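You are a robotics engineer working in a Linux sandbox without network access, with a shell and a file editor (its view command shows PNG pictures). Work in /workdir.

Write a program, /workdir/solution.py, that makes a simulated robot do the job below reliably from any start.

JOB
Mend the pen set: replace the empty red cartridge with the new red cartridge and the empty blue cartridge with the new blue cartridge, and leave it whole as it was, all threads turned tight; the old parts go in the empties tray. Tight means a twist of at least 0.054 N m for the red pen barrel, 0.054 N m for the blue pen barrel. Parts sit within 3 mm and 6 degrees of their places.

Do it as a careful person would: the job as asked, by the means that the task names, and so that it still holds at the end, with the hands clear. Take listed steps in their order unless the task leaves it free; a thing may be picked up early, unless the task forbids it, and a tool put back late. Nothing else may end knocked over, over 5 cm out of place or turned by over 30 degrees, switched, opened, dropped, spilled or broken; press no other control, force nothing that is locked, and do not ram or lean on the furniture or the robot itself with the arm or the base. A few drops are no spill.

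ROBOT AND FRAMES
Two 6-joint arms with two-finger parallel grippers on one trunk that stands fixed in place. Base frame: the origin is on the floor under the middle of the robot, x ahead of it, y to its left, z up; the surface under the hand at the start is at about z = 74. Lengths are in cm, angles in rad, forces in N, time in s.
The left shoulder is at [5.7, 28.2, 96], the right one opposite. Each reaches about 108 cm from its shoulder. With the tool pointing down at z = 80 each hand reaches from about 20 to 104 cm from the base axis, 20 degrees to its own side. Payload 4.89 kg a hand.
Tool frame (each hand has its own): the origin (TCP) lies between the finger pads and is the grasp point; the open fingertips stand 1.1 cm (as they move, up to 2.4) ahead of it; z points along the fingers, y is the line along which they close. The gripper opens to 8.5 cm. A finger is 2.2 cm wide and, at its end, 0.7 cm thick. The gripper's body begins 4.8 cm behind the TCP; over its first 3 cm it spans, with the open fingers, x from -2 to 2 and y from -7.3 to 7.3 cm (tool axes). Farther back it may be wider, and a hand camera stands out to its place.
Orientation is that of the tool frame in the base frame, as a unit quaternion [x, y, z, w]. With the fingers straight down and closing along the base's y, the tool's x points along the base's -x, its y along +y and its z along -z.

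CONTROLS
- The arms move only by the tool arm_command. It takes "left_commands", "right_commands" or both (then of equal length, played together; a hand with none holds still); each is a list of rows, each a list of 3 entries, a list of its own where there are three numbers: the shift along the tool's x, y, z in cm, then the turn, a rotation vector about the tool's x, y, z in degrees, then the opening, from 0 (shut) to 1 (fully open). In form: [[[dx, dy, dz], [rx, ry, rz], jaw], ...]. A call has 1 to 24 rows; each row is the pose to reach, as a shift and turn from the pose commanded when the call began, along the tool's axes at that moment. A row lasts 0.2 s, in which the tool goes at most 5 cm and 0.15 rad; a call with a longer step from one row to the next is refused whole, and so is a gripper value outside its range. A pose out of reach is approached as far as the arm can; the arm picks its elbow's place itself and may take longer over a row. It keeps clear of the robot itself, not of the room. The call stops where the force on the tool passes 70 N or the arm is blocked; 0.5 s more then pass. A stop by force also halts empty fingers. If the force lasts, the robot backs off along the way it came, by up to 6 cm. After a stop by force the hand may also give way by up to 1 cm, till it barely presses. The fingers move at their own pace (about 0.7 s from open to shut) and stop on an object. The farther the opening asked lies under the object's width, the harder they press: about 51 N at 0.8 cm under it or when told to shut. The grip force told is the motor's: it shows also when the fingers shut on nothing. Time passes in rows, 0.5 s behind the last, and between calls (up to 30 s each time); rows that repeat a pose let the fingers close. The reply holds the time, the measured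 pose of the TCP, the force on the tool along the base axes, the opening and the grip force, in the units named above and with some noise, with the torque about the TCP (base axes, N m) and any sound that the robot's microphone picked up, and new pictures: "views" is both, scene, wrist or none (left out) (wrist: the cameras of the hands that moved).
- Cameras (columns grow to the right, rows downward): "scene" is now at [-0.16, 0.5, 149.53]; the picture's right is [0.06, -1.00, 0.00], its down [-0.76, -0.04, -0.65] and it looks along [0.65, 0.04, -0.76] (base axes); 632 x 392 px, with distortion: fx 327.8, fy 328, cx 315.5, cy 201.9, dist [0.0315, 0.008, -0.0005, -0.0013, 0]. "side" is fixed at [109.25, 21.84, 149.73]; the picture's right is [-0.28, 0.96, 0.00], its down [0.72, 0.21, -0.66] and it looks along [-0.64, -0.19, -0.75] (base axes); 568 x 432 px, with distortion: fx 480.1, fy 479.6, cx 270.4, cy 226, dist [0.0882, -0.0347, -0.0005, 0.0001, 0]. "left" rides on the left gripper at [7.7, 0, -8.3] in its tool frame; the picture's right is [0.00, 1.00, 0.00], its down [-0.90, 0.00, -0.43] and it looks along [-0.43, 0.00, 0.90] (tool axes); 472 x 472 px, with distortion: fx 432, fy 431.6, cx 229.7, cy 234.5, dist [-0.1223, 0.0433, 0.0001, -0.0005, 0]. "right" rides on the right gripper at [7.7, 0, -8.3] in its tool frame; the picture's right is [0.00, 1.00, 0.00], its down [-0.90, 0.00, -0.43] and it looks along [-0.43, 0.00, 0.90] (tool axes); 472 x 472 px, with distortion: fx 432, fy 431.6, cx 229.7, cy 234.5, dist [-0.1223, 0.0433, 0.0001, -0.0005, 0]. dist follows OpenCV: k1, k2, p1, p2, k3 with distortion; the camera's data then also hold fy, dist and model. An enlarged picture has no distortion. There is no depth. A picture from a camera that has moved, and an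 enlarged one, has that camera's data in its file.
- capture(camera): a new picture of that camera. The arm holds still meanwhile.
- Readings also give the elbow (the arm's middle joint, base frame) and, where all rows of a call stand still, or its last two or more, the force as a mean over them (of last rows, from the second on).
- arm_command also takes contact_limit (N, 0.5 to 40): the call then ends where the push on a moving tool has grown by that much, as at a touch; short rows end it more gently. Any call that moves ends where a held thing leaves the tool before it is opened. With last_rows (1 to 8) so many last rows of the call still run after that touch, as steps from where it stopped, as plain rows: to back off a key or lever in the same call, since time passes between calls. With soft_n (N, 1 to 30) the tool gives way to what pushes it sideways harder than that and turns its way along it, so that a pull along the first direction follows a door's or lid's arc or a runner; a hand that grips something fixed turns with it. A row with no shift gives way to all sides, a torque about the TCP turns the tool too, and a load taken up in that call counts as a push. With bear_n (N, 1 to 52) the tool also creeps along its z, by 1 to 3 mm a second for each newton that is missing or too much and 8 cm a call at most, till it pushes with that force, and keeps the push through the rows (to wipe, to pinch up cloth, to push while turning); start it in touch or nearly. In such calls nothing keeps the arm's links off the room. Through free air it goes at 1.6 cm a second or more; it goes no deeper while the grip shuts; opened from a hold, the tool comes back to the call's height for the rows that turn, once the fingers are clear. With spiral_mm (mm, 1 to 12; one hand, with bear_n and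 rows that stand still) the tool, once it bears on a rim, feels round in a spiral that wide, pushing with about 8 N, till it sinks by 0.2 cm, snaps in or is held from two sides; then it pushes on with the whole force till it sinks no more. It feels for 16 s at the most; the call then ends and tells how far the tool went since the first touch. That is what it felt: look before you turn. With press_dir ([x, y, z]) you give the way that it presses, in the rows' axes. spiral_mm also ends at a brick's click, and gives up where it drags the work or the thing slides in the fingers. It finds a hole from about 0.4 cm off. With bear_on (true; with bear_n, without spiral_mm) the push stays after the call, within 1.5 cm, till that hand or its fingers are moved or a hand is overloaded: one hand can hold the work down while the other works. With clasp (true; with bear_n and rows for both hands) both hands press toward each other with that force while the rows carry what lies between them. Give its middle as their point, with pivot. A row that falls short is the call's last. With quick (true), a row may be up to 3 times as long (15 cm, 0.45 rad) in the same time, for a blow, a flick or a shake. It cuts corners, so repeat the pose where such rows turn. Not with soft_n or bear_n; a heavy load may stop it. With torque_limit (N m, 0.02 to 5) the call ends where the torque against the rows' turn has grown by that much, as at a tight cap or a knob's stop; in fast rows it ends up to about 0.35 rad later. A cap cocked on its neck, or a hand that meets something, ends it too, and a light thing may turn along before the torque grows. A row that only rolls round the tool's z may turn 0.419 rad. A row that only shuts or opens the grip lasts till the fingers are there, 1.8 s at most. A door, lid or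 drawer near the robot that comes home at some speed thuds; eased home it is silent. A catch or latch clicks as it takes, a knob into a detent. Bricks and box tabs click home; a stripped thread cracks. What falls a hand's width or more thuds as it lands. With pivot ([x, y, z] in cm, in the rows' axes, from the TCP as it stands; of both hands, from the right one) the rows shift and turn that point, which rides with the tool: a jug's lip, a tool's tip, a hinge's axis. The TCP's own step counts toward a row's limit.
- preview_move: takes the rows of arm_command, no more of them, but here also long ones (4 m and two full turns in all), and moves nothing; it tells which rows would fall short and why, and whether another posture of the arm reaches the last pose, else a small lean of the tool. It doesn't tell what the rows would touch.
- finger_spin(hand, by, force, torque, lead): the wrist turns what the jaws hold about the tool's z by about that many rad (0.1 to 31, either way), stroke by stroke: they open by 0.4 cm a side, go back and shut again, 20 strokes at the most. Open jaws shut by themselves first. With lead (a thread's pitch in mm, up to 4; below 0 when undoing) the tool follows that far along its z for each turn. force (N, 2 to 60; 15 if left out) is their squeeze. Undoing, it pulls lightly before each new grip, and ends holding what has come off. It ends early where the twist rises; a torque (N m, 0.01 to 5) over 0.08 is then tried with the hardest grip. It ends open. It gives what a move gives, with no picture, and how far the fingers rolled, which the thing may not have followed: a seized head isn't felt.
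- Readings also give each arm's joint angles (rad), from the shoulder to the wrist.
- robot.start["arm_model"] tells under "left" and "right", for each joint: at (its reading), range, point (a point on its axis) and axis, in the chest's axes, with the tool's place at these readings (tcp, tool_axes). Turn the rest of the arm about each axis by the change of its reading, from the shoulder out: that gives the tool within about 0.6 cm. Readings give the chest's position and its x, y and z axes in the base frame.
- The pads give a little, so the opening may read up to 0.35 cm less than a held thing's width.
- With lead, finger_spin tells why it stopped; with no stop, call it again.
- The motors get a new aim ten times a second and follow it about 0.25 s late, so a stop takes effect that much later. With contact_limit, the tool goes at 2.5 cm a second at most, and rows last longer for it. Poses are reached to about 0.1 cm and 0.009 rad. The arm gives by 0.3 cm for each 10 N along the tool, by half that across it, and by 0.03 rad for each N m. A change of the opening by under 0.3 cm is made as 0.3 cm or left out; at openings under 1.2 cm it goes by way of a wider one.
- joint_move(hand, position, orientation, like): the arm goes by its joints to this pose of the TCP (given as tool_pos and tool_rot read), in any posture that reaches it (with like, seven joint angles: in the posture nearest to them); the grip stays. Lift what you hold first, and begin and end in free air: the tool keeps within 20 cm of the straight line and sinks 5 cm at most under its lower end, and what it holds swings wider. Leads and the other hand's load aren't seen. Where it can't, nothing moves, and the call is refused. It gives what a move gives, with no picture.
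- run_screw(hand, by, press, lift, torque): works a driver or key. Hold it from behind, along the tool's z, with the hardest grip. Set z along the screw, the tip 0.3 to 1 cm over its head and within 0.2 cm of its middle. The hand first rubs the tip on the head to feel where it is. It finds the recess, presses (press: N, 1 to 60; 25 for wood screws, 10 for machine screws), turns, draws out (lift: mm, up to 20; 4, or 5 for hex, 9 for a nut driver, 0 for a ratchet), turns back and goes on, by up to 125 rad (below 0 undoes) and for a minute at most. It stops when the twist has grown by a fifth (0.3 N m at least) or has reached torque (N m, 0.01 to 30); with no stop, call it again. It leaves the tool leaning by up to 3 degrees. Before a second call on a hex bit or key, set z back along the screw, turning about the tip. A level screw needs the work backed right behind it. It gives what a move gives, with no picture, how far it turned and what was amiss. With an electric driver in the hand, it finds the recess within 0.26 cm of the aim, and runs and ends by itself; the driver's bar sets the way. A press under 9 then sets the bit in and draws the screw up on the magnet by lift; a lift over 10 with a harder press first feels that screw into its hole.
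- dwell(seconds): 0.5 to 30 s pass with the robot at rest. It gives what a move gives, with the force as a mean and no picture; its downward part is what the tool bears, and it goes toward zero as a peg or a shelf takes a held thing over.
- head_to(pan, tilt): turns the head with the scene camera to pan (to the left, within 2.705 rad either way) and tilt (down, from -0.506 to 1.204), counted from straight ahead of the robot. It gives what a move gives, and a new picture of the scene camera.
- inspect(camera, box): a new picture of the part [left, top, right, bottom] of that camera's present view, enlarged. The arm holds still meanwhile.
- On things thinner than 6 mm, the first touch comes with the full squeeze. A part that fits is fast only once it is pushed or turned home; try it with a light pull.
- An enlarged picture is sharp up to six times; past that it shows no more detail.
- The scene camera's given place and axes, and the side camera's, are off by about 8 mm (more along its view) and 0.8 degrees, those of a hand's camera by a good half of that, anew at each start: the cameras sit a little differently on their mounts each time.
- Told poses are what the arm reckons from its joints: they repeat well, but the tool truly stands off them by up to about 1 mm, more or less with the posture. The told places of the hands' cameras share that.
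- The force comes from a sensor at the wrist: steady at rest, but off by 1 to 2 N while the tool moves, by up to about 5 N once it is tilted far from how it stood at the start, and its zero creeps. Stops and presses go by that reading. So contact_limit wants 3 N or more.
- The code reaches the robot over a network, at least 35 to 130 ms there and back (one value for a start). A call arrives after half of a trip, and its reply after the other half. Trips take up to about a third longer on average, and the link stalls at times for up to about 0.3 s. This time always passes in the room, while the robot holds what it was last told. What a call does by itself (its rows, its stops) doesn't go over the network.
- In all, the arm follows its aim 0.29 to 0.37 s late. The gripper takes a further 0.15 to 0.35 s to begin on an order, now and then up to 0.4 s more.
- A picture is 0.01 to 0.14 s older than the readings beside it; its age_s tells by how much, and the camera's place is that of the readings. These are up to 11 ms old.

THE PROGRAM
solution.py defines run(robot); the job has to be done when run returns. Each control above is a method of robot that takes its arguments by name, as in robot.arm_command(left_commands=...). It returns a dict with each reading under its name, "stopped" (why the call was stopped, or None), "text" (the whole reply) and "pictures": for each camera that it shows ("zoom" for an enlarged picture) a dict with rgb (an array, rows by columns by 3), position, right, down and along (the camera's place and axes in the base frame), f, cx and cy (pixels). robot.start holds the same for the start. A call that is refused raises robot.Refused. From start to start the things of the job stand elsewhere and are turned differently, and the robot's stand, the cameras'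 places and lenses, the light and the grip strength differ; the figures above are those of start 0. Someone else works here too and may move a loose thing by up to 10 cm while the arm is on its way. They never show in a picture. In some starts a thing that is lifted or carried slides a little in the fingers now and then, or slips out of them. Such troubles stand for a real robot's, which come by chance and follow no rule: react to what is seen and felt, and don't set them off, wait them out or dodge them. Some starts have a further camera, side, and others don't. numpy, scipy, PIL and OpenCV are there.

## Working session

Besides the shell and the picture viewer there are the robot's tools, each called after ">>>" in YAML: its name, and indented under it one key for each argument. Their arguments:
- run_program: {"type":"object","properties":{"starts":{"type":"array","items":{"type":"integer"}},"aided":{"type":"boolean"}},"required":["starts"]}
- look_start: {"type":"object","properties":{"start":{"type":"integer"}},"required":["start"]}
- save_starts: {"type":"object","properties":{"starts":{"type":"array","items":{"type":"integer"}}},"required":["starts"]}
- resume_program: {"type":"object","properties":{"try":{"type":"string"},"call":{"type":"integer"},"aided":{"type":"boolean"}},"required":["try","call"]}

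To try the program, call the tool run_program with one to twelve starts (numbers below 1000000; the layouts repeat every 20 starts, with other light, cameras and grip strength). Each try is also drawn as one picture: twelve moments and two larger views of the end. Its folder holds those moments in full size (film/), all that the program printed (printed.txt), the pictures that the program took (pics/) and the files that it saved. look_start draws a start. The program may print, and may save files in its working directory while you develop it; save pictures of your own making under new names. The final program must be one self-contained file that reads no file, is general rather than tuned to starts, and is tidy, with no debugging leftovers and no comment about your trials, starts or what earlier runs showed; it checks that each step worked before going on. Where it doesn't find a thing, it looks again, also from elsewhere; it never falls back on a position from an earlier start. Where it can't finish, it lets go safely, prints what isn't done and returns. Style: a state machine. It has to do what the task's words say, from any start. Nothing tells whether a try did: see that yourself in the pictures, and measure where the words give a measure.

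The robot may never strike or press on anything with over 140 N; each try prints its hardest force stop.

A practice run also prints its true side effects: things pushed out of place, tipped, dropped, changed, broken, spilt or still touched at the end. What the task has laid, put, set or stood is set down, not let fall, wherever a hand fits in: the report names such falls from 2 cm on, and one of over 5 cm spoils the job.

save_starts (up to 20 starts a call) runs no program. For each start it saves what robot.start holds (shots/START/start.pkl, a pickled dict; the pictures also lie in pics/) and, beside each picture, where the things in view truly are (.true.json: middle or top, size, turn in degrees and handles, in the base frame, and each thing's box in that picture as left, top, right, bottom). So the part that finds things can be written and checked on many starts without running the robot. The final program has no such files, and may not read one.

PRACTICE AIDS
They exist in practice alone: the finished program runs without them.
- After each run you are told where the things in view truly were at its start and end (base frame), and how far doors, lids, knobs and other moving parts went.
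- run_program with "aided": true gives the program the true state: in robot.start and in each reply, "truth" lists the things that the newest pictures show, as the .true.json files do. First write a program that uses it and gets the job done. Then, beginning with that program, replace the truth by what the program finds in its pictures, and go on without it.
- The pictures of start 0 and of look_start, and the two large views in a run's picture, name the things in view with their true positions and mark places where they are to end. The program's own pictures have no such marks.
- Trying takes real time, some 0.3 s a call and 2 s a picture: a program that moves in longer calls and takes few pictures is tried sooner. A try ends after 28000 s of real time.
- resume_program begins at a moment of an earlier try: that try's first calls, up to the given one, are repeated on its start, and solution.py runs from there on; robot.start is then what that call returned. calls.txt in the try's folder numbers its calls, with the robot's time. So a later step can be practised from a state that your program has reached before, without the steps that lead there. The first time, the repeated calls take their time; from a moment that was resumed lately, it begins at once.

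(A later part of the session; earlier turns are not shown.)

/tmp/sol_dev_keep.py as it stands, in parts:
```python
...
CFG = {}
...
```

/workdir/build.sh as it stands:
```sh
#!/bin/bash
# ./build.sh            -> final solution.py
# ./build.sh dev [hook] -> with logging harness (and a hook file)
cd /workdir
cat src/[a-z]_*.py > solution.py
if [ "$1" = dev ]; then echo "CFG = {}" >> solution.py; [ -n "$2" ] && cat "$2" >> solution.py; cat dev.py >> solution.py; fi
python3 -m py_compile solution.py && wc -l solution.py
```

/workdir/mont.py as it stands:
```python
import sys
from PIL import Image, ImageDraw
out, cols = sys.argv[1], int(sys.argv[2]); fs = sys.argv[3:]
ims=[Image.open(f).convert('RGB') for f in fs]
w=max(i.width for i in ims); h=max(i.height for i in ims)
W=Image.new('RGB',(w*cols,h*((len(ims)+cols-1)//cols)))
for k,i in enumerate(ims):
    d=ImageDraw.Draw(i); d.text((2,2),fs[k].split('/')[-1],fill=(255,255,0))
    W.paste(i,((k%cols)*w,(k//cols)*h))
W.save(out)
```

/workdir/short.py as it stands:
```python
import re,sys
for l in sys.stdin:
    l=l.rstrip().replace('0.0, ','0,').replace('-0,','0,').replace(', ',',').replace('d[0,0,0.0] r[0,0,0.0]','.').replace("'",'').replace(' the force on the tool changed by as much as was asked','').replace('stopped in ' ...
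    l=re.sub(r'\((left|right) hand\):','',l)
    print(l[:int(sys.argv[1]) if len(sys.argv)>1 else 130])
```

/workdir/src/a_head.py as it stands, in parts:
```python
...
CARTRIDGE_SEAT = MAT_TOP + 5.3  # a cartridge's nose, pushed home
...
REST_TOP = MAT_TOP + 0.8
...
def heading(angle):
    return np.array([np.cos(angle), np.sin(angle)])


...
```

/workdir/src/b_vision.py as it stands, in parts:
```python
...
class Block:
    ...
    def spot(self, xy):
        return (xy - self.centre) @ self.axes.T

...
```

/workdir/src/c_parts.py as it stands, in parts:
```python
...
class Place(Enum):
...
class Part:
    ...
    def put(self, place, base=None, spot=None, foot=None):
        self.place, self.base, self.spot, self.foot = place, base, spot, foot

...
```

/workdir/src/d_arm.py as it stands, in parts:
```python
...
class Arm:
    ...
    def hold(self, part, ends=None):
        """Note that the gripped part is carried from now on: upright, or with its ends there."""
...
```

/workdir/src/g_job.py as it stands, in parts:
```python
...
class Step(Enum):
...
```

```bash
cd /workdir && for r in 2004 2019; do echo "--- $r"; awk '/^==/{step=$2" "$3" "$4} /->/{match($0,/-> \[[^]]*\]/); pos=substr($0,RSTART,RLENGTH); n=$1} /LOC pen stand/{print n, step, pos}' runs/037_start$r/log.txt | head -24; done; sed -n 123,154p runs/037_start2004/log.txt | python3 short.py 150
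```

```text
--- 2004
#21 UNSCREW red barrel -> [66.25, 11.73, 92.72]
#57 RECOVER red barrel -> [67.06, 7.68, 92.82]
#71 RECOVER red barrel -> [66.69, 8.71, 92.79]
#104 PULL empty red -> [65.89, 12.79, 92.81]
#111 PULL empty red -> [65.96, 12.72, 92.97]
#153 RECOVER new red -> [66.73, 8.65, 92.77]
#168 RECOVER new red -> [66.88, 8.77, 92.72]
#238 RECOVER new red -> [66.96, 8.72, 92.75]
#252 RECOVER new red -> [66.93, 8.64, 92.82]
#279 INSERT new red -> [66.08, 12.76, 92.83]
#287 PRESS new red -> [66.03, 12.81, 92.75]
#313 RECOVER red barrel -> [67.0, 8.7, 92.86]
#325 RECOVER red barrel -> [66.88, 8.71, 92.84]
#431 MOUNT red barrel -> [65.89, 12.94, 92.72]
#438 TIGHTEN red barrel -> [66.11, 12.89, 92.79]
#464 UNSCREW blue barrel -> [67.76, 4.65, 92.82]
#510 RECOVER blue barrel -> [66.95, 8.79, 92.77]
#550 PULL empty blue -> [67.82, 4.63, 92.84]
#556 PULL empty blue -> [67.69, 4.7, 92.77]
#597 INSERT new blue -> [67.82, 4.68, 92.9]
#607 PRESS new blue -> [67.94, 4.69, 92.82]
#633 MOUNT blue barrel -> [67.91, 4.72, 92.81]
#640 TIGHTEN blue barrel -> [67.85, 4.77, 92.81]
--- 2019
#21 UNSCREW red barrel -> [74.84, -4.25, 92.86]
#58 PULL empty red -> [74.9, -4.09, 92.81]
#65 PULL empty red -> [74.9, -4.05, 92.66]
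#89 RECOVER empty red -> [75.09, -8.36, 92.59]
#106 RECOVER empty red -> [75.17, -8.31, 92.81]
#197 INSERT new red -> [74.9, -4.11, 92.73]
#205 PRESS new red -> [75.06, -4.21, 92.81]
#233 MOUNT red barrel -> [75.0, -4.23, 92.8]
#242 TIGHTEN red barrel -> [75.15, -4.26, 92.85]
#272 UNSCREW blue barrel -> [74.29, -11.62, 92.76]
#353 PULL empty blue -> [75.57, -12.71, 92.86]
#360 PULL empty blue -> [74.22, -12.76, 92.73]
#407 RECOVER new blue -> [75.49, -9.47, 92.83]
#421 RECOVER new blue -> [75.46, -9.62, 92.83]
#526 INSERT new blue -> [75.73, -13.69, 92.78]
#534 PRESS new blue -> [75.84, -13.76, 92.79]
#561 MOUNT blue barrel -> [74.63, -12.76, 92.73]
#571 TIGHTEN blue barrel -> [75.97, -13.64, 92.65]
== PULL empty red cartridge (call 102,t 195,real 256)
  #103 t196 L n2 d[0.01,0,-6.0] r[0,0,0.0]  -> [73.5,34.04,86.07] F[-0.2,0.2,-0.6] Tz0.0 w2.88/0
  #104 t198 L n6 d[7.59,-21.25,-6.69] r[0,0,0.0]  -> [65.89,12.79,92.81] F[-0.7,0.2,-0.6] Tz0.01 w2.88/0
  #105 capture {camera: left}
   LOC pen stand err [-0.12  0.05] yaw -0.7
   CHOICE 0/20 open 0.0 at [65.1 17.  79.7] yaw 0.19 lean [-0.13  0.69]
  #106 t200 L n2 .  -> [65.89,12.82,92.81] F[-0.15,0.29,-0.52] Tz0.01 w0.0/42
  #107 t202 L n8 d[0.83,4.22,9.16] r[40,-4.0,-10.0]  -> [65.13,17.04,83.64] F[-1.6,1.6,0.5] Tz0.16 w0.0/42
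  #108 t204 L n1 d[0,2.09,2.49] r[0,0,-0.0]  -> [65.09,17.04,80.38] F[-2.0,1.6,0.8] Tz0.19 w0.0/42
  #109 t206 L n10 d[0,1.22,1.45] r[0,0,-0.0] {contact_limit: 4.0} -> [65.08,17.04,79.11] F[-2.1,1.5,1.3] Tz0.21 w0.0/42  STOP row 10 ; the commanded p
  #110 t208 L n6 . {bear_n: 35.0,bear_on: True} -> [65.08,17.07,79.06] F[-8.42,2.55,27.49] Tz0.17 w0.0/42
  #111 t213 R n16 d[-24.88,56.75,16.0] r[0,0,-101.0]  -> [65.96,12.72,92.97] F[0.3,0.5,-0.1] Tz-0.01 w8.52/0
  #112 capture {camera: right}
   LOC pen stand err [0.01 0.06] yaw 0.4
  #113 t215 R n2 .  -> [66.01,12.73,93.01] F[-0.13,0.34,-0.42] Tz0.0 w2.04/0
  #114 t216 R n2 d[0,0.1,6.11] r[0,0,-0.0]  -> [65.89,12.69,86.92] F[0,0.9,0.2] Tz0.0 w2.04/0
  #115 t218 R n6 d[0,0,2.8] r[0,0,0.0] {contact_limit: 4.0} -> [65.9,12.69,84.08] F[0.3,0.4,0.5] Tz0.0 w2.04/0
  #116 t220 R n2 .  -> [65.95,12.7,84.06] F[1.86,0.87,0.64] Tz-0.02 w0.72/52
  #117 t222 R n3 .  -> [65.96,12.71,84.06] F[3.12,1.4,0.63] Tz-0.01 w0.72/52
  #118 t225 R n14 d[0,0,-0.24] r[0,0,0.0]  -> [65.99,12.72,84.21] F[2.67,1.68,-3.09] Tz0.06 w0.72/51
  #119 t229 R n14 d[0,0,-0.16] r[0,0,0.0]  -> [66.01,12.7,84.36] F[3.33,1.79,-4.74] Tz0.04 w0.72/52
  #120 t232 R n14 d[0,0,-0.14] r[0,0,0.0]  -> [65.99,12.69,84.67] F[2.94,1.25,-1.13] Tz-0.01 w0.72/52
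  #121 t236 R n14 d[0,0,-0.28] r[0,0,0.0]  -> [66.01,12.69,85.0] F[2.57,0.65,0.12] Tz0.0 w0.72/52 pop
  #122 t240 R n14 d[0,0,-0.34] r[0,0,0.0]  -> [65.86,12.7,85.26] F[0.13,0.14,-0.41] Tz0.0 w0.72/52
  #123 t243 R n14 d[0,0,-0.36] r[0,0,0.0]  -> [65.91,12.71,85.65] F[0.2,0.37,-0.55] Tz-0.01 w0.72/52
  #124 t246 R n3 d[0,0,-4.48] r[0,0,0.0]  -> [65.9,12.82,90.05] F[0,0.6,-0.4] Tz-0.02 w0.72/51
  #125 capture {camera: right}
   INK red r0.66 z79.8 0.60
   INK red r0.66 z85.8 -0.07
  #126 t248 L n5 d[-0.01,-1.22,-1.39] r[0,0,0.0]  -> [65.09,16.96,79.46] F[-2.1,1.1,0.4] Tz0.18 w0.0/42
  #127 t249 L n4 d[0,0,-7.0] r[0,0,0.0]  -> [64.2,21.38,84.81] F[-1.9,1.4,0.1] Tz0.17 w0.0/42
  #128 t252 L n11 d[18.4,4.92,-35.54] r[-40,4.0,11.0]  -> [41.07,44.18,108.8] F[0,0,-0.1] Tz0.0 w0.0/42
```

```bash
cd /workdir && cat > solution.py <<'E'
def run(robot):
    def show(tag):
        r = robot.capture(camera="scene")
        print(tag, [(t['name'], t['centre'], t.get('tilt')) for t in r['truth'] if t['name'] in ('pen stand', 'red pen barrel', 'red nib section', 'empty red cartridge')], r['left_tool_pos'], r['left_grip_width'])
    def go(d, n, jaw=0.0, **k):
        robot.arm_command(left_commands=[[[x * (i + 1) / n for x in d], [0, 0, 0], jaw] for i in range(n)], **k)
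    show('49')
    robot.inspect(camera="side", box=[180, 120, 380, 300]) if 'side' in robot.start.get('pictures', {}) else None
    robot.capture(camera="left")
    go([-0.02, -0.01, -4.51], 2); show('50'); robot.capture(camera="left")
    go([-8.9, 6.86, 0.02], 3); show('51')
    go([0, 0, 8.0], 3); show('52')
E
```

```text
(no output)
```

>>> resume_program:
  try: "037_start2004"
  call: 49
  aided: true

```text
start 2004: the program crashed; ended at 110 s after 1 calls; force stops 0; side effects: tp barrel red is still touched; picture: runs/038_start2004/film.png
truly, at the start (base frame, cm): pen stand middle [67.2, 7.5, 77.3], turned -77.0 degrees; red nib section middle [66.2, 11.6, 79.3], turned -77.0 degrees; red cartridge middle [67.3, -13.9, 77.1], turned -88.0 degrees; red pen barrel middle [66.2, 11.6, 84.2], turned -77.0 degrees; blue nib section middle [68.1, 3.5, 79.3], turned -77.0 degrees; blue cartridge middle [71.5, -5.7, 77.1], turned -88.0 degrees; blue pen barrel middle [68.1, 3.5, 84.2], turned -77.0 degrees; empties tray top [63.7, 30.6, 75.2], turned -88.0 degrees; black cartridge middle [67.2, -9.9, 77.1], turned -88.0 degrees; empties tray middle [63.7, 30.6, 76.0], turned -88.0 degrees; green cartridge middle [67.1, -5.9, 77.1], turned -88.0 degrees; cartridge holder middle [69.4, -9.8, 75.6], turned -88.0 degrees; teal work mat middle [67.8, 10.7, 74.4], turned -88.0 degrees; barrel rest middle [73.7, 30.8, 76.2], turned -88.0 degrees
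truly, at the end (base frame, cm): pen stand middle [67.2, 7.6, 77.3], turned -77.0 degrees; red nib section middle [66.2, 11.7, 79.3], turned -77.0 degrees; red cartridge middle [67.3, -13.9, 77.1], turned -88.0 degrees; red pen barrel middle [66.2, 11.7, 84.5], turned 178.0 degrees; blue nib section middle [68.1, 3.5, 79.3], turned -77.0 degrees; blue cartridge middle [71.5, -5.7, 77.1], turned -88.0 degrees; blue pen barrel middle [68.1, 3.5, 84.2], turned -77.0 degrees; empties tray top [63.7, 30.6, 75.2], turned -88.0 degrees; teal work mat middle [67.8, 10.7, 74.4], turned -88.0 degrees; green cartridge middle [67.1, -5.9, 77.1], turned -88.0 degrees; empties tray middle [63.7, 30.6, 76.0], turned -88.0 degrees; black cartridge middle [67.2, -9.9, 77.1], turned -88.0 degrees; barrel rest middle [73.7, 30.9, 76.2], turned -88.0 degrees; cartridge holder middle [69.4, -9.8, 75.6], turned -88.0 degrees; tester pen leaflet middle [95.7, 13.8, 87.3], turned -92.0 degrees; mounting board middle [70.0, -58.0, 90.1], turned -90.0 degrees
Traceback (most recent call last):
  File "solution.py", line 7, in run
    show('49')
    ~~~~^^^^^^
  File "solution.py", line 4, in show
    print(tag, [(t['name'], t['centre'], t.get('tilt')) for t in r['truth'] if t['name'] in ('pen stand', 'red pen barrel', 'red nib section', 'empty red cartridge')], r['left_tool_pos'], r['left_grip_width'])
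                                                                                                                                                                        ~^^^^^^^^^^^^^^^^^
KeyError: 'left_tool_pos'
```

```bash
cd /workdir && cat > solution.py <<'E'
def run(robot):
    def show(tag, cam="scene"):
        r = robot.capture(camera=cam)
        print(tag, [(t['name'], t['centre'], t.get('tilt')) for t in r['truth'] if 'centre' in t and t['name'] in ('pen stand', 'red pen barrel')])
    def go(d, n, jaw=0.0, **k):
        r = robot.arm_command(left_commands=[[[x * (i + 1) / n for x in d], [0, 0, 0], jaw] for i in range(n)], **k)
        print(r['left_tool_pos'], r['left_grip_width'], r['left_wrist_force'], r['stopped'])
    show('49')
    go([-0.02, -0.01, -4.51], 2); show('50')
    go([-8.9, 6.86, 0.02], 3); show('51')
    go([0, 0, 8.0], 3); show('52')
    go([0, 0, 4.68], 24, contact_limit=4.0); show('53')
E
```

```text
(no output)
```

>>> resume_program:
  try: "037_start2004"
  call: 49
  aided: true

```text
start 2004: the program ran to its end; ended at 118 s after 9 calls; force stops 0; side effects: tp barrel red is still touched; picture: runs/039_start2004/film.png
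truly, at the start (base frame, cm): pen stand middle [67.2, 7.5, 77.3], turned -77.0 degrees; red nib section middle [66.2, 11.6, 79.3], turned -77.0 degrees; red cartridge middle [67.3, -13.9, 77.1], turned -88.0 degrees; red pen barrel middle [66.2, 11.6, 84.2], turned -77.0 degrees; blue nib section middle [68.1, 3.5, 79.3], turned -77.0 degrees; blue cartridge middle [71.5, -5.7, 77.1], turned -88.0 degrees; blue pen barrel middle [68.1, 3.5, 84.2], turned -77.0 degrees; empties tray top [63.7, 30.6, 75.2], turned -88.0 degrees; black cartridge middle [67.2, -9.9, 77.1], turned -88.0 degrees; empties tray middle [63.7, 30.6, 76.0], turned -88.0 degrees; green cartridge middle [67.1, -5.9, 77.1], turned -88.0 degrees; cartridge holder middle [69.4, -9.8, 75.6], turned -88.0 degrees; teal work mat middle [67.8, 10.7, 74.4], turned -88.0 degrees; barrel rest middle [73.7, 30.8, 76.2], turned -88.0 degrees
truly, at the end (base frame, cm): pen stand middle [66.8, 8.7, 77.3], turned -77.0 degrees; red nib section middle [65.9, 12.8, 79.3], turned -77.0 degrees; red cartridge middle [67.3, -13.9, 77.1], turned -88.0 degrees; red pen barrel middle [75.1, 18.7, 78.5], turned 178.0 degrees; blue nib section middle [67.8, 4.6, 79.3], turned -77.0 degrees; blue cartridge middle [71.5, -5.7, 77.1], turned -88.0 degrees; blue pen barrel middle [67.8, 4.6, 84.2], turned -77.0 degrees; empties tray top [63.7, 30.6, 75.2], turned -88.0 degrees; teal work mat middle [67.8, 10.7, 74.4], turned -88.0 degrees; barrel rest middle [73.7, 30.9, 76.2], turned -88.0 degrees; empties tray middle [63.7, 30.6, 76.0], turned -88.0 degrees; tester pen leaflet middle [95.7, 13.8, 87.3], turned -92.0 degrees; green cartridge middle [67.1, -5.9, 77.1], turned -88.0 degrees; cartridge holder middle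 [69.4, -9.8, 75.6], turned -88.0 degrees; black cartridge middle [67.2, -9.9, 77.1], turned -88.0 degrees; mounting board middle [70.0, -58.0, 90.1], turned -90.0 degrees
49 [('pen stand', [67.2, 7.6, 77.3], 0), ('red pen barrel', [66.2, 11.7, 84.5], 0)]
[66.21, 11.73, 93.62] 1.36 [0.1, -0.2, -0.1] None
50 [('pen stand', [66.8, 8.7, 77.3], 0), ('red pen barrel', [66.1, 11.8, 89.0], 4)]
[75.15, 18.67, 93.6] 1.36 [-0.1, -0.4, -0.3] None
51 [('pen stand', [66.8, 8.7, 77.3], 0), ('red pen barrel', [75.1, 18.7, 89.0], 4)]
[75.14, 18.68, 85.56] 1.36 [0.4, 0.4, 0.4] None
52 [('pen stand', [66.8, 8.7, 77.3], 0), ('red pen barrel', [75.1, 18.7, 81.0], 4)]
[75.17, 18.66, 83.07] 1.36 [0.1, 0.1, 1.0] stopped in row 16 (left hand): the force on the tool changed by as much as was asked; the commanded pose now lies on the row's line, as far along as the tool got
53 [('pen stand', [66.8, 8.7, 77.3], 0), ('red pen barrel', [75.1, 18.7, 78.5], 4)]
```

```bash
cd /workdir && cat > h_res2.py <<'E'
def hook(job, spy):
    b = job.bench; red, blue = b.pens
    P = dict(mat=((62.9, -2.2), -90), stand=((66.95, -4.2), 102), holder=((64.2, -22.35), -90), tray=((52.8, -5.78), -90), rest=((69.2, 18.15), -90))
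    M = [-0.2994, -0.0591, 0.654, 0.0045, -0.0023, -0.0019], [0.0299, -0.2889, -0.0733, 0.0005, 0.0085, 0.0029]
    for k, (c, y) in P.items(): getattr(b, k).put(c, np.radians(y))
    red.empty.put(Place.DISCARDED); red.new.put(Place.SEATED, b.stand, red.socket, CARTRIDGE_SEAT)
    blue.barrel.put(Place.STORED, b.rest, b.rest.spot(np.array([69.17, 21.08])), REST_TOP)
    job.surveyed = True
    job.left.mount, job.right.mount = map(np.array, M)
    job.left.opening = job.right.opening = 0.0; job.right.span = 3.81
    job.right.hold(blue.empty, np.array([59.49, -16.07, 77.03]) + np.outer([-1.9, 1.9], np.r_[heading(np.radians(41)), 0]))
    nxt = job.next_step
    job.next_step = lambda: (Step.DONE, None) if blue.empty.place is Place.DISCARDED else nxt()
CFG['pics'] = False
E
./build.sh dev h_res2.py
```

```text
1817 solution.py
```

>>> resume_program:
  try: "037_start2014"
  call: 457
  aided: true

```text
start 2014: the program ran to its end; ended at 878 s after 12 calls; force stops 0; side effects: none; picture: runs/040_start2014/film.png
truly, at the start (base frame, cm): pen stand middle [66.8, -4.2, 77.3], turned -79.0 degrees; red nib section middle [66.0, 0.0, 79.3], turned -79.0 degrees; red cartridge middle [62.0, -26.6, 77.1], turned -89.0 degrees; red pen barrel middle [66.0, 0.0, 84.2], turned -79.0 degrees; blue nib section middle [67.6, -8.3, 79.3], turned -79.0 degrees; blue cartridge middle [66.3, -18.5, 77.1], turned -89.0 degrees; blue pen barrel middle [67.6, -8.3, 84.2], turned -79.0 degrees; empties tray top [52.7, -5.8, 75.2], turned -91.0 degrees; black cartridge middle [62.0, -22.6, 77.1], turned -89.0 degrees; cartridge holder middle [64.2, -22.5, 75.6], turned -89.0 degrees; green cartridge middle [61.9, -18.6, 77.1], turned -89.0 degrees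; mounting board middle [65.0, -68.0, 90.1], turned -90.0 degrees; barrel rest middle [69.1, 18.1, 76.2], turned -89.0 degrees; empties tray middle [52.7, -5.8, 76.0], turned -91.0 degrees; glue tin middle [85.0, -68.0, 90.9], turned 180.0 degrees; teal work mat middle [62.9, -2.0, 74.4], turned -89.0 degrees
truly, at the end (base frame, cm): pen stand middle [67.1, -4.2, 77.3], turned -79.0 degrees; red nib section middle [66.2, -0.1, 79.3], turned -79.0 degrees; red cartridge middle [66.2, -0.1, 82.0], turned -88.0 degrees; red pen barrel middle [66.2, -0.1, 84.2], turned 115.0 degrees; blue nib section middle [67.9, -8.3, 79.3], turned -79.0 degrees; blue cartridge middle [66.4, -18.4, 77.1], turned -89.0 degrees; blue pen barrel middle [69.2, 21.0, 79.2], turned 170.0 degrees; empty red cartridge middle [51.9, -5.7, 75.6], turned -91.0 degrees; empty blue cartridge middle [53.8, -5.0, 76.1], turned 8.0 degrees; empties tray top [52.8, -5.8, 75.2], turned -91.0 degrees; mounting board middle [65.0, -68.0, 90.1], turned -90.0 degrees; black cartridge middle [62.1, -22.4, 77.1], turned -90.0 degrees
Not done: the new blue cartridge is not fitted; the blue barrel is not screwed on
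```

```bash
cd /workdir && cat runs/040_start2014/log.txt | python3 short.py 170; ls runs/040_start2014/pics | grep png | tail -4
```

```text
== DISCARD empty blue cartridge (call 0,t 0,real 0)
  #1 t850 L n1 d[-0.01,-0.01,-0.05] r[0,0,0.0]  -> [40.98,44.01,108.88] F[-0.4,0,-0.3] Tz0.02 w0.0/34
  #2 t851 R n1 d[0,0,-1.5] r[0,0,0.0]  -> [59.52,-16.02,80.35] F[-1.3,-0.1,-0.3] Tz-0.01 w3.81/42
  #3 t856 R n20 d[-12.11,-1.78,-12.41] r[0,0,131.0]  -> [52.89,-5.85,92.81] F[-0.8,-0.1,0.2] Tz0.0 w3.81/42
  #4 capture {camera: right}
   LOC empties tray err [0.01 0.04] yaw 0.4
  #5 t862 R n24 d[-0.67,0.02,11.1] r[0,0,-159.0]  -> [53.54,-5.79,81.72] F[-1.0,0.5,0.5] Tz0.01 w3.81/42
  #6 t863 R n3 d[0.08,-0.03,1.39] r[0,0,-20.0]  -> [53.63,-5.71,80.29] F[-1.1,-0.2,0.0] Tz0.01 w3.81/42
  #7 t866 R n24 d[0,0,4.71] r[0,0,0.0] {contact_limit: 4.0} -> [53.68,-5.76,78.04] F[-0.9,0.2,1.7] Tz0.01 w3.81/42  STOP row 15 ; the commanded pose now
  #8 t868 R n2 .  -> [53.68,-5.76,78.03] F[-0.97,0.22,0.47] Tz0.02 w4.77/0
  #9 t871 R n10 d[-0.03,-0.06,-14.76] r[0,0,0.0]  -> [53.59,-5.77,92.83] F[-0.6,-0.2,-0.3] Tz0.0 w4.77/0
  #10 t873 R n8 d[-0.87,0.02,0.0] r[0,0,49.0]  -> [52.76,-5.73,92.76] F[-0.5,-0.7,-0.3] Tz0.0 w4.77/0
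  #11 capture {camera: right}
   LOC empties tray err [-0.05  0.06] yaw 0.4
  #12 t878 R n19 d[21.7,33.62,-16.0] r[0,0,130.0]  -> [41.02,-44.01,108.85] F[-1.2,0.4,-0.1] Tz0.01 w4.77/0
== END call 12 t 878 real 33
515_right.png
523_right.png
```

```bash
cd /workdir && python3 mont.py /tmp/m1.png 2 runs/040_start2014/pics/{515,523}_right.png
```

```text
(no output)
```

View /tmp/m1.png

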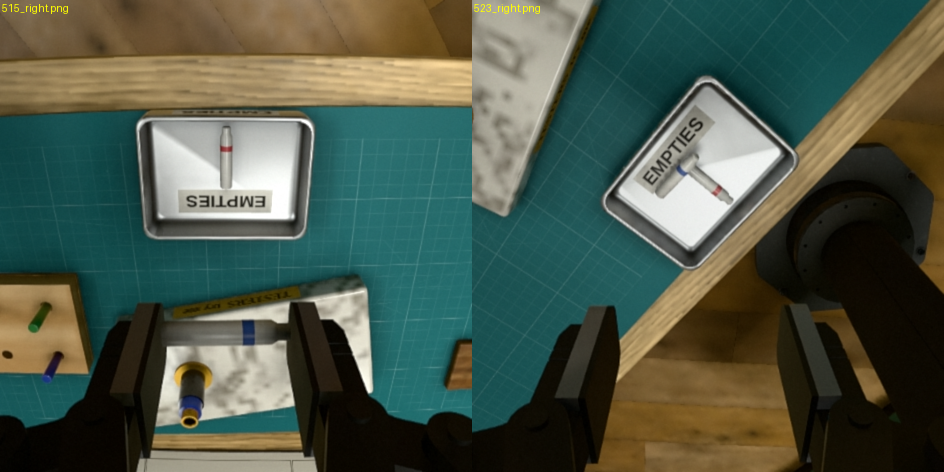

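```bash
cd /workdir && ./build.sh && awk 'length > 100' solution.py | wc -l; python3 -m pyflakes solution.py 2>&1 | head; grep -n "open(\|truth\|pickle\|import " solution.py | grep -v "arm.open\|helper.open\|def open\|self.open\|\.open(" ; mkdir -p src_bak6 && cp src/*.py src_bak6/ && cp solution.py final_041.py
```

```text
1694 solution.py
0
python3.13: No module named pyflakes
9:from collections import Counter
10:from contextlib import suppress
11:from copy import copy
12:from dataclasses import dataclass, replace
13:from enum import Enum, auto
14:from functools import lru_cache
15:from itertools import chain, product
16:from typing import NamedTuple
18:import cv2
19:import numpy as np
20:from scipy.ndimage import gaussian_filter1d
21:from scipy.optimize import least_squares
22:from scipy.spatial.transform import Rotation
```

>>> run_program:
  starts: [3000,3001,3002,3003,3004,3005,3006,3007,3008,3009,3010,3011]
  aided: false

```text
start 3000: the program ran to its end; ended at 663 s after 325 calls; force stops 0; side effects: none; picture: runs/041_start3000/film.png
truly, at the start (base frame, cm): pen stand middle [60.7, 5.0, 77.3], turned -93.0 degrees; red nib section middle [60.9, 9.2, 79.3], turned -93.0 degrees; red cartridge middle [61.3, -17.0, 77.1], turned -91.0 degrees; red pen barrel middle [60.9, 9.2, 84.2], turned -93.0 degrees; blue cartridge middle [65.8, -9.1, 77.1], turned -91.0 degrees; blue pen barrel middle [60.5, 0.8, 84.2], turned -93.0 degrees; empties tray top [59.6, 27.5, 75.2], turned -91.0 degrees; black cartridge middle [61.4, -13.0, 77.1], turned -91.0 degrees; empties tray middle [59.6, 27.5, 76.0], turned -91.0 degrees; cartridge holder middle [63.6, -13.0, 75.6], turned -91.0 degrees; green cartridge middle [61.4, -9.0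, 77.1], turned -91.0 degrees; barrel rest middle [69.6, 27.4, 76.2], turned -91.0 degrees; teal work mat middle [62.8, 7.5, 74.4], turned -91.0 degrees; mounting board middle [65.0, -63.0, 90.1], turned -90.0 degrees; tester pen leaflet middle [89.7, 8.3, 87.3], turned -89.0 degrees
truly, at the end (base frame, cm): pen stand middle [60.8, 5.1, 77.3], turned -93.0 degrees; red nib section middle [61.0, 9.3, 79.3], turned -93.0 degrees; red cartridge middle [61.0, 9.3, 82.0], turned -90.0 degrees; red pen barrel middle [61.0, 9.3, 84.2], turned 153.0 degrees; blue nib section middle [60.6, 0.9, 79.3], turned -93.0 degrees; blue cartridge middle [60.6, 0.9, 81.9], turned -93.0 degrees; blue pen barrel middle [60.6, 0.9, 84.2], turned 153.0 degrees; empty blue cartridge middle [59.4, 25.0, 75.6], turned -104.0 degrees; empties tray top [59.6, 27.5, 75.2], turned -91.0 degrees; mounting board middle [65.0, -63.0, 90.1], turned -90.0 degrees; empties tray middle [59.6, 27.5, 76.0], turned -91.0 degrees
Both pens are mended.

start 3001: the program ran to its end; ended at 653 s after 331 calls; force stops 0; side effects: none; picture: runs/041_start3001/film.png
truly, at the start (base frame, cm): pen stand middle [61.3, -2.6, 77.3], turned -99.0 degrees; red nib section middle [61.9, 1.6, 79.3], turned -99.0 degrees; red cartridge middle [62.4, -26.3, 77.1], turned -90.0 degrees; red pen barrel middle [61.9, 1.6, 84.2], turned -99.0 degrees; blue cartridge middle [66.8, -18.2, 77.1], turned -90.0 degrees; blue pen barrel middle [60.6, -6.7, 84.2], turned -99.0 degrees; empties tray top [60.1, 18.2, 75.2], turned -90.0 degrees; barrel rest middle [70.1, 18.3, 76.2], turned -90.0 degrees; empties tray middle [60.1, 18.2, 76.0], turned -90.0 degrees; black cartridge middle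 [62.4, -22.3, 77.1], turned -90.0 degrees; cartridge holder middle [64.6, -22.2, 75.6], turned -90.0 degrees; green cartridge middle [62.4, -18.3, 77.1], turned -90.0 degrees; tester pen leaflet middle [89.2, 0.3, 87.3], turned -91.0 degrees; teal work mat middle [63.6, -1.7, 74.4], turned -90.0 degrees; mounting board middle [65.0, -73.0, 90.1], turned -90.0 degrees
truly, at the end (base frame, cm): pen stand middle [61.5, -2.6, 77.3], turned -98.0 degrees; red nib section middle [62.1, 1.5, 79.3], turned -98.0 degrees; red cartridge middle [62.1, 1.5, 82.0], turned -89.0 degrees; red pen barrel middle [62.1, 1.5, 84.2], turned 149.0 degrees; blue nib section middle [60.9, -6.8, 79.3], turned -98.0 degrees; blue cartridge middle [60.9, -6.8, 82.0], turned -90.0 degrees; blue pen barrel middle [60.9, -6.8, 84.2], turned 147.0 degrees; empties tray top [60.1, 18.3, 75.2], turned -90.0 degrees; mounting board middle [65.0, -73.0, 90.1], turned -90.0 degrees; black cartridge middle [62.5, -22.2, 77.1], turned -90.0 degrees
Both pens are mended.

start 3002: the program ran to its end; ended at 654 s after 351 calls; force stops 0; side effects: none; picture: runs/041_start3002/film.png
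truly, at the start (base frame, cm): pen stand middle [77.1, 1.2, 77.3], turned -108.0 degrees; red nib section middle [78.5, 5.2, 79.3], turned -108.0 degrees; red cartridge middle [77.4, -25.3, 77.1], turned -89.0 degrees; red pen barrel middle [78.5, 5.2, 84.2], turned -108.0 degrees; blue nib section middle [75.8, -2.8, 79.3], turned -108.0 degrees; blue cartridge middle [81.8, -17.3, 77.1], turned -89.0 degrees; blue pen barrel middle [75.8, -2.8, 84.2], turned -108.0 degrees; empties tray top [74.6, 19.2, 75.2], turned -89.0 degrees; black cartridge middle [77.4, -21.3, 77.1], turned -89.0 degrees; green cartridge middle [77.4, -17.3, 77.1], turned -89.0 degrees; cartridge holder middle [79.6, -21.3, 75.6], turned -89.0 degrees; empties tray middle [74.6, 19.2, 76.0], turned -89.0 degrees; teal work mat middle [78.4, -0.8, 74.4], turned -89.0 degrees; barrel rest middle [84.6, 19.3, 76.2], turned -89.0 degrees
truly, at the end (base frame, cm): pen stand middle [77.3, 1.3, 77.3], turned -109.0 degrees; red nib section middle [78.6, 5.3, 79.3], turned -109.0 degrees; red cartridge middle [78.6, 5.3, 81.9], turned -89.0 degrees; red pen barrel middle [78.6, 5.3, 84.2], turned 142.0 degrees; blue nib section middle [75.9, -2.7, 79.3], turned -109.0 degrees; blue cartridge middle [75.9, -2.7, 82.0], turned -53.0 degrees; blue pen barrel middle [75.9, -2.7, 84.2], turned 140.0 degrees; empties tray top [74.7, 19.2, 75.2], turned -89.0 degrees
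Both pens are mended.

start 3003: the program ran to its end; ended at 643 s after 330 calls; force stops 0; side effects: none; picture: runs/041_start3003/film.png
truly, at the start (base frame, cm): pen stand middle [78.1, 5.3, 77.3], turned -101.0 degrees; red nib section middle [78.9, 9.4, 79.3], turned -101.0 degrees; red cartridge middle [71.9, -16.5, 77.1], turned -90.0 degrees; red pen barrel middle [78.9, 9.4, 84.2], turned -101.0 degrees; blue nib section middle [77.3, 1.2, 79.3], turned -101.0 degrees; blue cartridge middle [76.3, -8.5, 77.1], turned -90.0 degrees; blue pen barrel middle [77.3, 1.2, 84.2], turned -101.0 degrees; empties tray top [65.9, 6.4, 75.2], turned -95.0 degrees; black cartridge middle [71.9, -12.5, 77.1], turned -90.0 degrees; green cartridge middle [71.9, -8.5, 77.1], turned -90.0 degrees; cartridge holder middle [74.1, -12.5, 75.6], turned -90.0 degrees; empties tray middle [65.9, 6.4, 76.0], turned -95.0 degrees
truly, at the end (base frame, cm): pen stand middle [78.3, 5.5, 77.3], turned -100.0 degrees; red nib section middle [79.1, 9.7, 79.3], turned -100.0 degrees; red cartridge middle [79.1, 9.7, 81.9], turned -90.0 degrees; red pen barrel middle [79.1, 9.7, 84.2], turned 144.0 degrees; blue nib section middle [77.6, 1.4, 79.3], turned -100.0 degrees; blue cartridge middle [77.6, 1.4, 82.0], turned -90.0 degrees; blue pen barrel middle [77.6, 1.4, 84.2], turned 147.0 degrees; empty red cartridge middle [66.1, 6.5, 75.6], turned -96.0 degrees; empties tray top [66.0, 6.5, 75.2], turned -95.0 degrees; mounting board middle [75.0, -63.0, 90.1], turned -90.0 degrees
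Both pens are mended.

start 3004: the program ran to its end; ended at 633 s after 334 calls; force stops 0; side effects: none; picture: runs/041_start3004/film.png
truly, at the start (base frame, cm): pen stand middle [67.2, 7.5, 77.3], turned -77.0 degrees; red nib section middle [66.2, 11.6, 79.3], turned -77.0 degrees; red cartridge middle [67.3, -13.9, 77.1], turned -88.0 degrees; red pen barrel middle [66.2, 11.6, 84.2], turned -77.0 degrees; blue nib section middle [68.1, 3.5, 79.3], turned -77.0 degrees; blue cartridge middle [71.5, -5.7, 77.1], turned -88.0 degrees; blue pen barrel middle [68.1, 3.5, 84.2], turned -77.0 degrees; empties tray top [63.7, 30.6, 75.2], turned -88.0 degrees; black cartridge middle [67.2, -9.9, 77.1], turned -88.0 degrees; empties tray middle [63.7, 30.6, 76.0], turned -88.0 degrees; green cartridge middle [67.1, -5.9, 77.1], turned -88.0 degrees; cartridge holder middle [69.4, -9.8, 75.6], turned -88.0 degrees; barrel rest middle [73.7, 30.8, 76.2], turned -88.0 degrees; mounting board middle [70.0, -58.0, 90.1], turned -90.0 degrees; teal work mat middle [67.8, 10.7, 74.4], turned -88.0 degrees
truly, at the end (base frame, cm): pen stand middle [67.4, 7.6, 77.3], turned -77.0 degrees; red nib section middle [66.5, 11.7, 79.3], turned -77.0 degrees; red cartridge middle [66.5, 11.7, 82.0], turned -57.0 degrees; red pen barrel middle [66.5, 11.7, 84.2], turned 170.0 degrees; blue nib section middle [68.4, 3.5, 79.3], turned -77.0 degrees; blue cartridge middle [68.4, 3.5, 82.0], turned -87.0 degrees; blue pen barrel middle [68.4, 3.5, 84.2], turned 170.0 degrees; empties tray top [63.8, 30.6, 75.2], turned -88.0 degrees; mounting board middle [70.0, -58.0, 90.1], turned -90.0 degrees; empties tray middle [63.8, 30.6, 76.0], turned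 -88.0 degrees
Both pens are mended.

start 3005: the program ran to its end; ended at 678 s after 342 calls; force stops 0; side effects: none; picture: runs/041_start3005/film.png
truly, at the start (base frame, cm): pen stand middle [71.9, -9.0, 77.3], turned -104.0 degrees; red nib section middle [72.9, -4.9, 79.3], turned -104.0 degrees; red cartridge middle [66.7, -32.8, 77.1], turned -91.0 degrees; red pen barrel middle [72.9, -4.9, 84.2], turned -104.0 degrees; blue nib section middle [70.9, -13.1, 79.3], turned -104.0 degrees; blue cartridge middle [71.3, -24.9, 77.1], turned -91.0 degrees; blue pen barrel middle [70.9, -13.1, 84.2], turned -104.0 degrees; empties tray top [65.3, 11.7, 75.2], turned -91.0 degrees; black cartridge middle [66.8, -28.8, 77.1], turned -91.0 degrees; green cartridge middle [66.9, -24.8, 77.1], turned -91.0 degrees; cartridge holder middle [69.0, -28.9, 75.6], turned -91.0 degrees; empties tray middle [65.3, 11.7, 76.0], turned -91.0 degrees; barrel rest middle [75.3, 11.5, 76.2], turned -91.0 degrees; teal work mat middle [68.4, -8.3, 74.4], turned -91.0 degrees; mounting board middle [70.0, -73.0, 90.1], turned -90.0 degrees
truly, at the end (base frame, cm): pen stand middle [72.2, -8.9, 77.3], turned -103.0 degrees; red nib section middle [73.2, -4.8, 79.3], turned -103.0 degrees; red cartridge middle [73.2, -4.8, 82.0], turned -88.0 degrees; red pen barrel middle [73.2, -4.8, 84.2], turned 145.0 degrees; blue nib section middle [71.3, -13.0, 79.3], turned -103.0 degrees; blue cartridge middle [71.3, -13.0, 82.0], turned -94.0 degrees; blue pen barrel middle [71.3, -13.0, 84.2], turned 146.0 degrees; empties tray top [65.4, 11.7, 75.2], turned -91.0 degrees; black cartridge middle [66.8, -29.0, 77.1], turned -90.0 degrees
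Both pens are mended.

start 3006: the program ran to its end; ended at 652 s after 329 calls; force stops 0; side effects: none; picture: runs/041_start3006/film.png
truly, at the start (base frame, cm): pen stand middle [65.8, 4.5, 77.3], turned -110.0 degrees; red nib section middle [67.3, 8.5, 79.3], turned -110.0 degrees; red cartridge middle [66.0, -22.0, 77.1], turned -92.0 degrees; red pen barrel middle [67.3, 8.5, 84.2], turned -110.0 degrees; blue nib section middle [64.4, 0.6, 79.3], turned -110.0 degrees; blue cartridge middle [70.6, -14.2, 77.1], turned -92.0 degrees; blue pen barrel middle [64.4, 0.6, 84.2], turned -110.0 degrees; empties tray top [65.2, 22.5, 75.2], turned -92.0 degrees; black cartridge middle [66.1, -18.0, 77.1], turned -92.0 degrees; green cartridge middle [66.2, -14.0, 77.1], turned -92.0 degrees; empties tray middle [65.2, 22.5, 76.0], turned -92.0 degrees; cartridge holder middle [68.3, -18.1, 75.6], turned -92.0 degrees; barrel rest middle [75.2, 22.2, 76.2], turned -92.0 degrees; teal work mat middle [68.0, 2.4, 74.4], turned -92.0 degrees
truly, at the end (base frame, cm): pen stand middle [66.1, 4.8, 77.3], turned -110.0 degrees; red nib section middle [67.5, 8.8, 79.3], turned -110.0 degrees; red cartridge middle [67.5, 8.8, 82.0], turned -98.0 degrees; red pen barrel middle [67.5, 8.8, 84.2], turned 141.0 degrees; blue nib section middle [64.7, 0.9, 79.3], turned -110.0 degrees; blue cartridge middle [64.7, 0.9, 82.0], turned -95.0 degrees; blue pen barrel middle [64.7, 0.9, 84.2], turned 141.0 degrees; empties tray top [65.3, 22.6, 75.2], turned -92.0 degrees; mounting board middle [70.0, -68.0, 90.1], turned -90.0 degrees
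Both pens are mended.

start 3007: the program ran to its end; ended at 666 s after 333 calls; force stops 0; side effects: none; picture: runs/041_start3007/film.png
truly, at the start (base frame, cm): pen stand middle [71.9, 0.6, 77.3], turned -92.0 degrees; red nib section middle [72.0, 4.8, 79.3], turned -92.0 degrees; red cartridge middle [66.9, -21.1, 77.1], turned -89.0 degrees; red pen barrel middle [72.0, 4.8, 84.2], turned -92.0 degrees; blue nib section middle [71.7, -3.6, 79.3], turned -92.0 degrees; blue cartridge middle [71.2, -13.0, 77.1], turned -89.0 degrees; blue pen barrel middle [71.7, -3.6, 84.2], turned -92.0 degrees; empties tray top [63.9, 23.4, 75.2], turned -89.0 degrees; empties tray middle [63.9, 23.4, 76.0], turned -89.0 degrees; barrel rest middle [73.9, 23.5, 76.2], turned -89.0 degrees; black cartridge middle [66.8, -17.1, 77.1], turned -89.0 degrees; green cartridge middle [66.8, -13.1, 77.1], turned -89.0 degrees; teal work mat middle [67.7, 3.4, 74.4], turned -89.0 degrees; cartridge holder middle [69.0, -17.0, 75.6], turned -89.0 degrees; tester pen leaflet middle [93.8, 3.4, 87.3], turned -89.0 degrees; mounting board middle [70.0, -63.0, 90.1], turned -90.0 degrees
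truly, at the end (base frame, cm): pen stand middle [72.2, 0.7, 77.3], turned -92.0 degrees; red nib section middle [72.4, 4.9, 79.3], turned -92.0 degrees; red cartridge middle [72.4, 4.9, 81.9], turned -88.0 degrees; red pen barrel middle [72.4, 4.9, 84.2], turned 157.0 degrees; blue nib section middle [72.1, -3.5, 79.3], turned -92.0 degrees; blue cartridge middle [72.1, -3.5, 81.9], turned -89.0 degrees; blue pen barrel middle [72.1, -3.5, 84.2], turned 152.0 degrees; empties tray top [64.0, 23.4, 75.2], turned -89.0 degrees; mounting board middle [70.0, -63.0, 90.1], turned -90.0 degrees
Both pens are mended.

start 3008: the program ran to its end; ended at 667 s after 326 calls; force stops 0; side effects: none; picture: runs/041_start3008/film.png
truly, at the start (base frame, cm): pen stand middle [68.8, 11.1, 77.3], turned -90.0 degrees; red nib section middle [68.8, 15.3, 79.3], turned -90.0 degrees; red cartridge middle [62.7, -16.6, 77.1], turned -89.0 degrees; red pen barrel middle [68.8, 15.3, 84.2], turned -90.0 degrees; blue nib section middle [68.8, 6.9, 79.3], turned -90.0 degrees; blue cartridge middle [67.0, -8.5, 77.1], turned -89.0 degrees; blue pen barrel middle [68.8, 6.9, 84.2], turned -90.0 degrees; empties tray top [56.7, 6.7, 75.2], turned -166.0 degrees; black cartridge middle [62.6, -12.6, 77.1], turned -89.0 degrees; cartridge holder middle [64.8, -12.5, 75.6], turned -89.0 degrees; green cartridge middle [62.6, -8.6, 77.1], turned -89.0 degrees; barrel rest middle [69.8, 28.0, 76.2], turned -89.0 degrees; mounting board middle [65.0, -58.0, 90.1], turned -90.0 degrees; glue tin middle [85.0, -58.0, 90.9], turned 180.0 degrees; teal work mat middle [63.6, 8.0, 74.4], turned -89.0 degrees; empties tray middle [56.7, 6.7, 76.0], turned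 -166.0 degrees
truly, at the end (base frame, cm): pen stand middle [69.0, 11.2, 77.3], turned -91.0 degrees; red nib section middle [69.0, 15.4, 79.3], turned -91.0 degrees; red cartridge middle [69.0, 15.4, 82.0], turned -89.0 degrees; red pen barrel middle [69.0, 15.4, 84.2], turned 155.0 degrees; blue nib section middle [68.9, 7.0, 79.3], turned -91.0 degrees; blue cartridge middle [68.9, 7.0, 81.9], turned -90.0 degrees; blue pen barrel middle [68.9, 7.0, 84.2], turned 156.0 degrees; empty red cartridge middle [55.7, 6.9, 75.6], turned -166.0 degrees; empty blue cartridge middle [61.0, 6.9, 75.6], turned 13.0 degrees; empties tray top [56.8, 6.7, 75.2], turned -166.0 degrees; mounting board middle [65.0, -58.0, 90.1], turned -90.0 degrees
Both pens are mended.

start 3009: the program ran to its end; ended at 689 s after 333 calls; force stops 0; side effects: none; picture: runs/041_start3009/film.png
truly, at the start (base frame, cm): pen stand middle [70.4, -3.1, 77.3], turned -144.0 degrees; red nib section middle [73.8, -0.6, 79.3], turned -144.0 degrees; red cartridge middle [70.5, -24.5, 77.1], turned -92.0 degrees; red pen barrel middle [73.8, -0.6, 84.2], turned -144.0 degrees; blue nib section middle [67.0, -5.6, 79.3], turned -144.0 degrees; blue cartridge middle [75.2, -16.6, 77.1], turned -92.0 degrees; blue pen barrel middle [67.0, -5.6, 84.2], turned -144.0 degrees; empties tray top [69.4, 20.1, 75.2], turned -92.0 degrees; empties tray middle [69.4, 20.1, 76.0], turned -92.0 degrees; black cartridge middle [70.7, -20.5, 77.1], turned -92.0 degrees; green cartridge middle [70.8, -16.5, 77.1], turned -92.0 degrees; cartridge holder middle [72.9, -20.5, 75.6], turned -92.0 degrees; mounting board middle [75.0, -68.0, 90.1], turned -90.0 degrees; barrel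 rest middle [79.4, 19.8, 76.2], turned -92.0 degrees; teal work mat middle [72.4, 0.0, 74.4], turned -92.0 degrees
truly, at the end (base frame, cm): pen stand middle [70.7, -2.8, 77.3], turned -144.0 degrees; red nib section middle [74.1, -0.4, 79.3], turned -144.0 degrees; red cartridge middle [74.1, -0.4, 82.0], turned -92.0 degrees; red pen barrel middle [74.1, -0.4, 84.2], turned 105.0 degrees; blue nib section middle [67.3, -5.3, 79.3], turned -144.0 degrees; blue cartridge middle [67.3, -5.3, 81.9], turned -92.0 degrees; blue pen barrel middle [67.3, -5.3, 84.2], turned 106.0 degrees; empties tray top [69.6, 20.1, 75.2], turned -92.0 degrees
Both pens are mended.

start 3010: the program ran to its end; ended at 644 s after 325 calls; force stops 0; side effects: none; picture: runs/041_start3010/film.png
truly, at the start (base frame, cm): pen stand middle [66.2, -13.1, 77.3], turned -102.0 degrees; red nib section middle [67.1, -9.0, 79.3], turned -102.0 degrees; red cartridge middle [61.1, -38.2, 77.1], turned -91.0 degrees; red pen barrel middle [67.1, -9.0, 84.2], turned -102.0 degrees; blue nib section middle [65.3, -17.2, 79.3], turned -102.0 degrees; blue cartridge middle [65.7, -30.3, 77.1], turned -91.0 degrees; blue pen barrel middle [65.3, -17.2, 84.2], turned -102.0 degrees; empties tray top [59.8, 6.4, 75.2], turned -91.0 degrees; black cartridge middle [61.2, -34.2, 77.1], turned -91.0 degrees; green cartridge middle [61.3, -30.2, 77.1], turned -91.0 degrees; cartridge holder middle [63.4, -34.2, 75.6], turned -91.0 degrees; empties tray middle [59.8, 6.4, 76.0], turned -91.0 degrees; barrel rest middle [69.8, 6.1, 76.2], turned -91.0 degrees; mounting board middle [65.0, -78.0, 90.1], turned -90.0 degrees; teal work mat middle [62.9, -13.7, 74.4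], turned -91.0 degrees
truly, at the end (base frame, cm): pen stand middle [66.5, -13.0, 77.3], turned -101.0 degrees; red nib section middle [67.4, -8.9, 79.3], turned -101.0 degrees; red cartridge middle [67.4, -8.9, 82.0], turned -88.0 degrees; red pen barrel middle [67.4, -8.9, 84.2], turned 145.0 degrees; blue nib section middle [65.7, -17.1, 79.3], turned -101.0 degrees; blue cartridge middle [65.7, -17.1, 82.0], turned -89.0 degrees; blue pen barrel middle [65.7, -17.1, 84.2], turned 147.0 degrees; empty red cartridge middle [58.5, 7.0, 75.6], turned 89.0 degrees; empty blue cartridge middle [60.8, 6.2, 75.6], turned -75.0 degrees; empties tray top [59.9, 6.4, 75.2], turned -91.0 degrees; black cartridge middle [61.4, -34.1, 77.1], turned -92.0 degrees; green cartridge middle [61.5, -30.1, 77.1], turned -92.0 degrees; cartridge holder middle [63.5, -34.1, 75.6], turned -92.0 degrees
Both pens are mended.

start 3011: the program ran to its end; ended at 612 s after 318 calls; force stops 0; side effects: none; picture: runs/041_start3011/film.png
truly, at the start (base frame, cm): pen stand middle [63.8, 8.6, 77.3], turned -79.0 degrees; red nib section middle [63.0, 12.7, 79.3], turned -79.0 degrees; red cartridge middle [65.7, -18.4, 77.1], turned -90.0 degrees; red pen barrel middle [63.0, 12.7, 84.2], turned -79.0 degrees; blue nib section middle [64.6, 4.5, 79.3], turned -79.0 degrees; blue cartridge middle [70.1, -10.4, 77.1], turned -90.0 degrees; blue pen barrel middle [64.6, 4.5, 84.2], turned -79.0 degrees; empties tray top [63.5, 26.1, 75.2], turned -90.0 degrees; black cartridge middle [65.7, -14.4, 77.1], turned -90.0 degrees; green cartridge middle [65.7, -10.4, 77.1], turned -90.0 degrees; cartridge holder middle [67.9, -14.4, 75.6], turned -90.0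 degrees; empties tray middle [63.5, 26.1, 76.0], turned -90.0 degrees; teal work mat middle [66.9, 6.1, 74.4], turned -90.0 degrees; barrel rest middle [73.5, 26.1, 76.2], turned -90.0 degrees; mounting board middle [70.0, -58.0, 90.1], turned -90.0 degrees
truly, at the end (base frame, cm): pen stand middle [64.1, 8.5, 77.3], turned -79.0 degrees; red nib section middle [63.3, 12.7, 79.3], turned -79.0 degrees; red cartridge middle [63.3, 12.7, 82.0], turned -88.0 degrees; red pen barrel middle [63.3, 12.7, 84.2], turned 169.0 degrees; blue nib section middle [64.9, 4.4, 79.3], turned -79.0 degrees; blue cartridge middle [64.9, 4.4, 81.9], turned -88.0 degrees; blue pen barrel middle [64.9, 4.4, 84.2], turned 166.0 degrees; empties tray top [63.5, 26.1, 75.2], turned -90.0 degrees; mounting board middle [70.0, -58.0, 90.1], turned -90.0 degrees; empties tray middle [63.5, 26.1, 76.0], turned -90.0 degrees
Both pens are mended.
```

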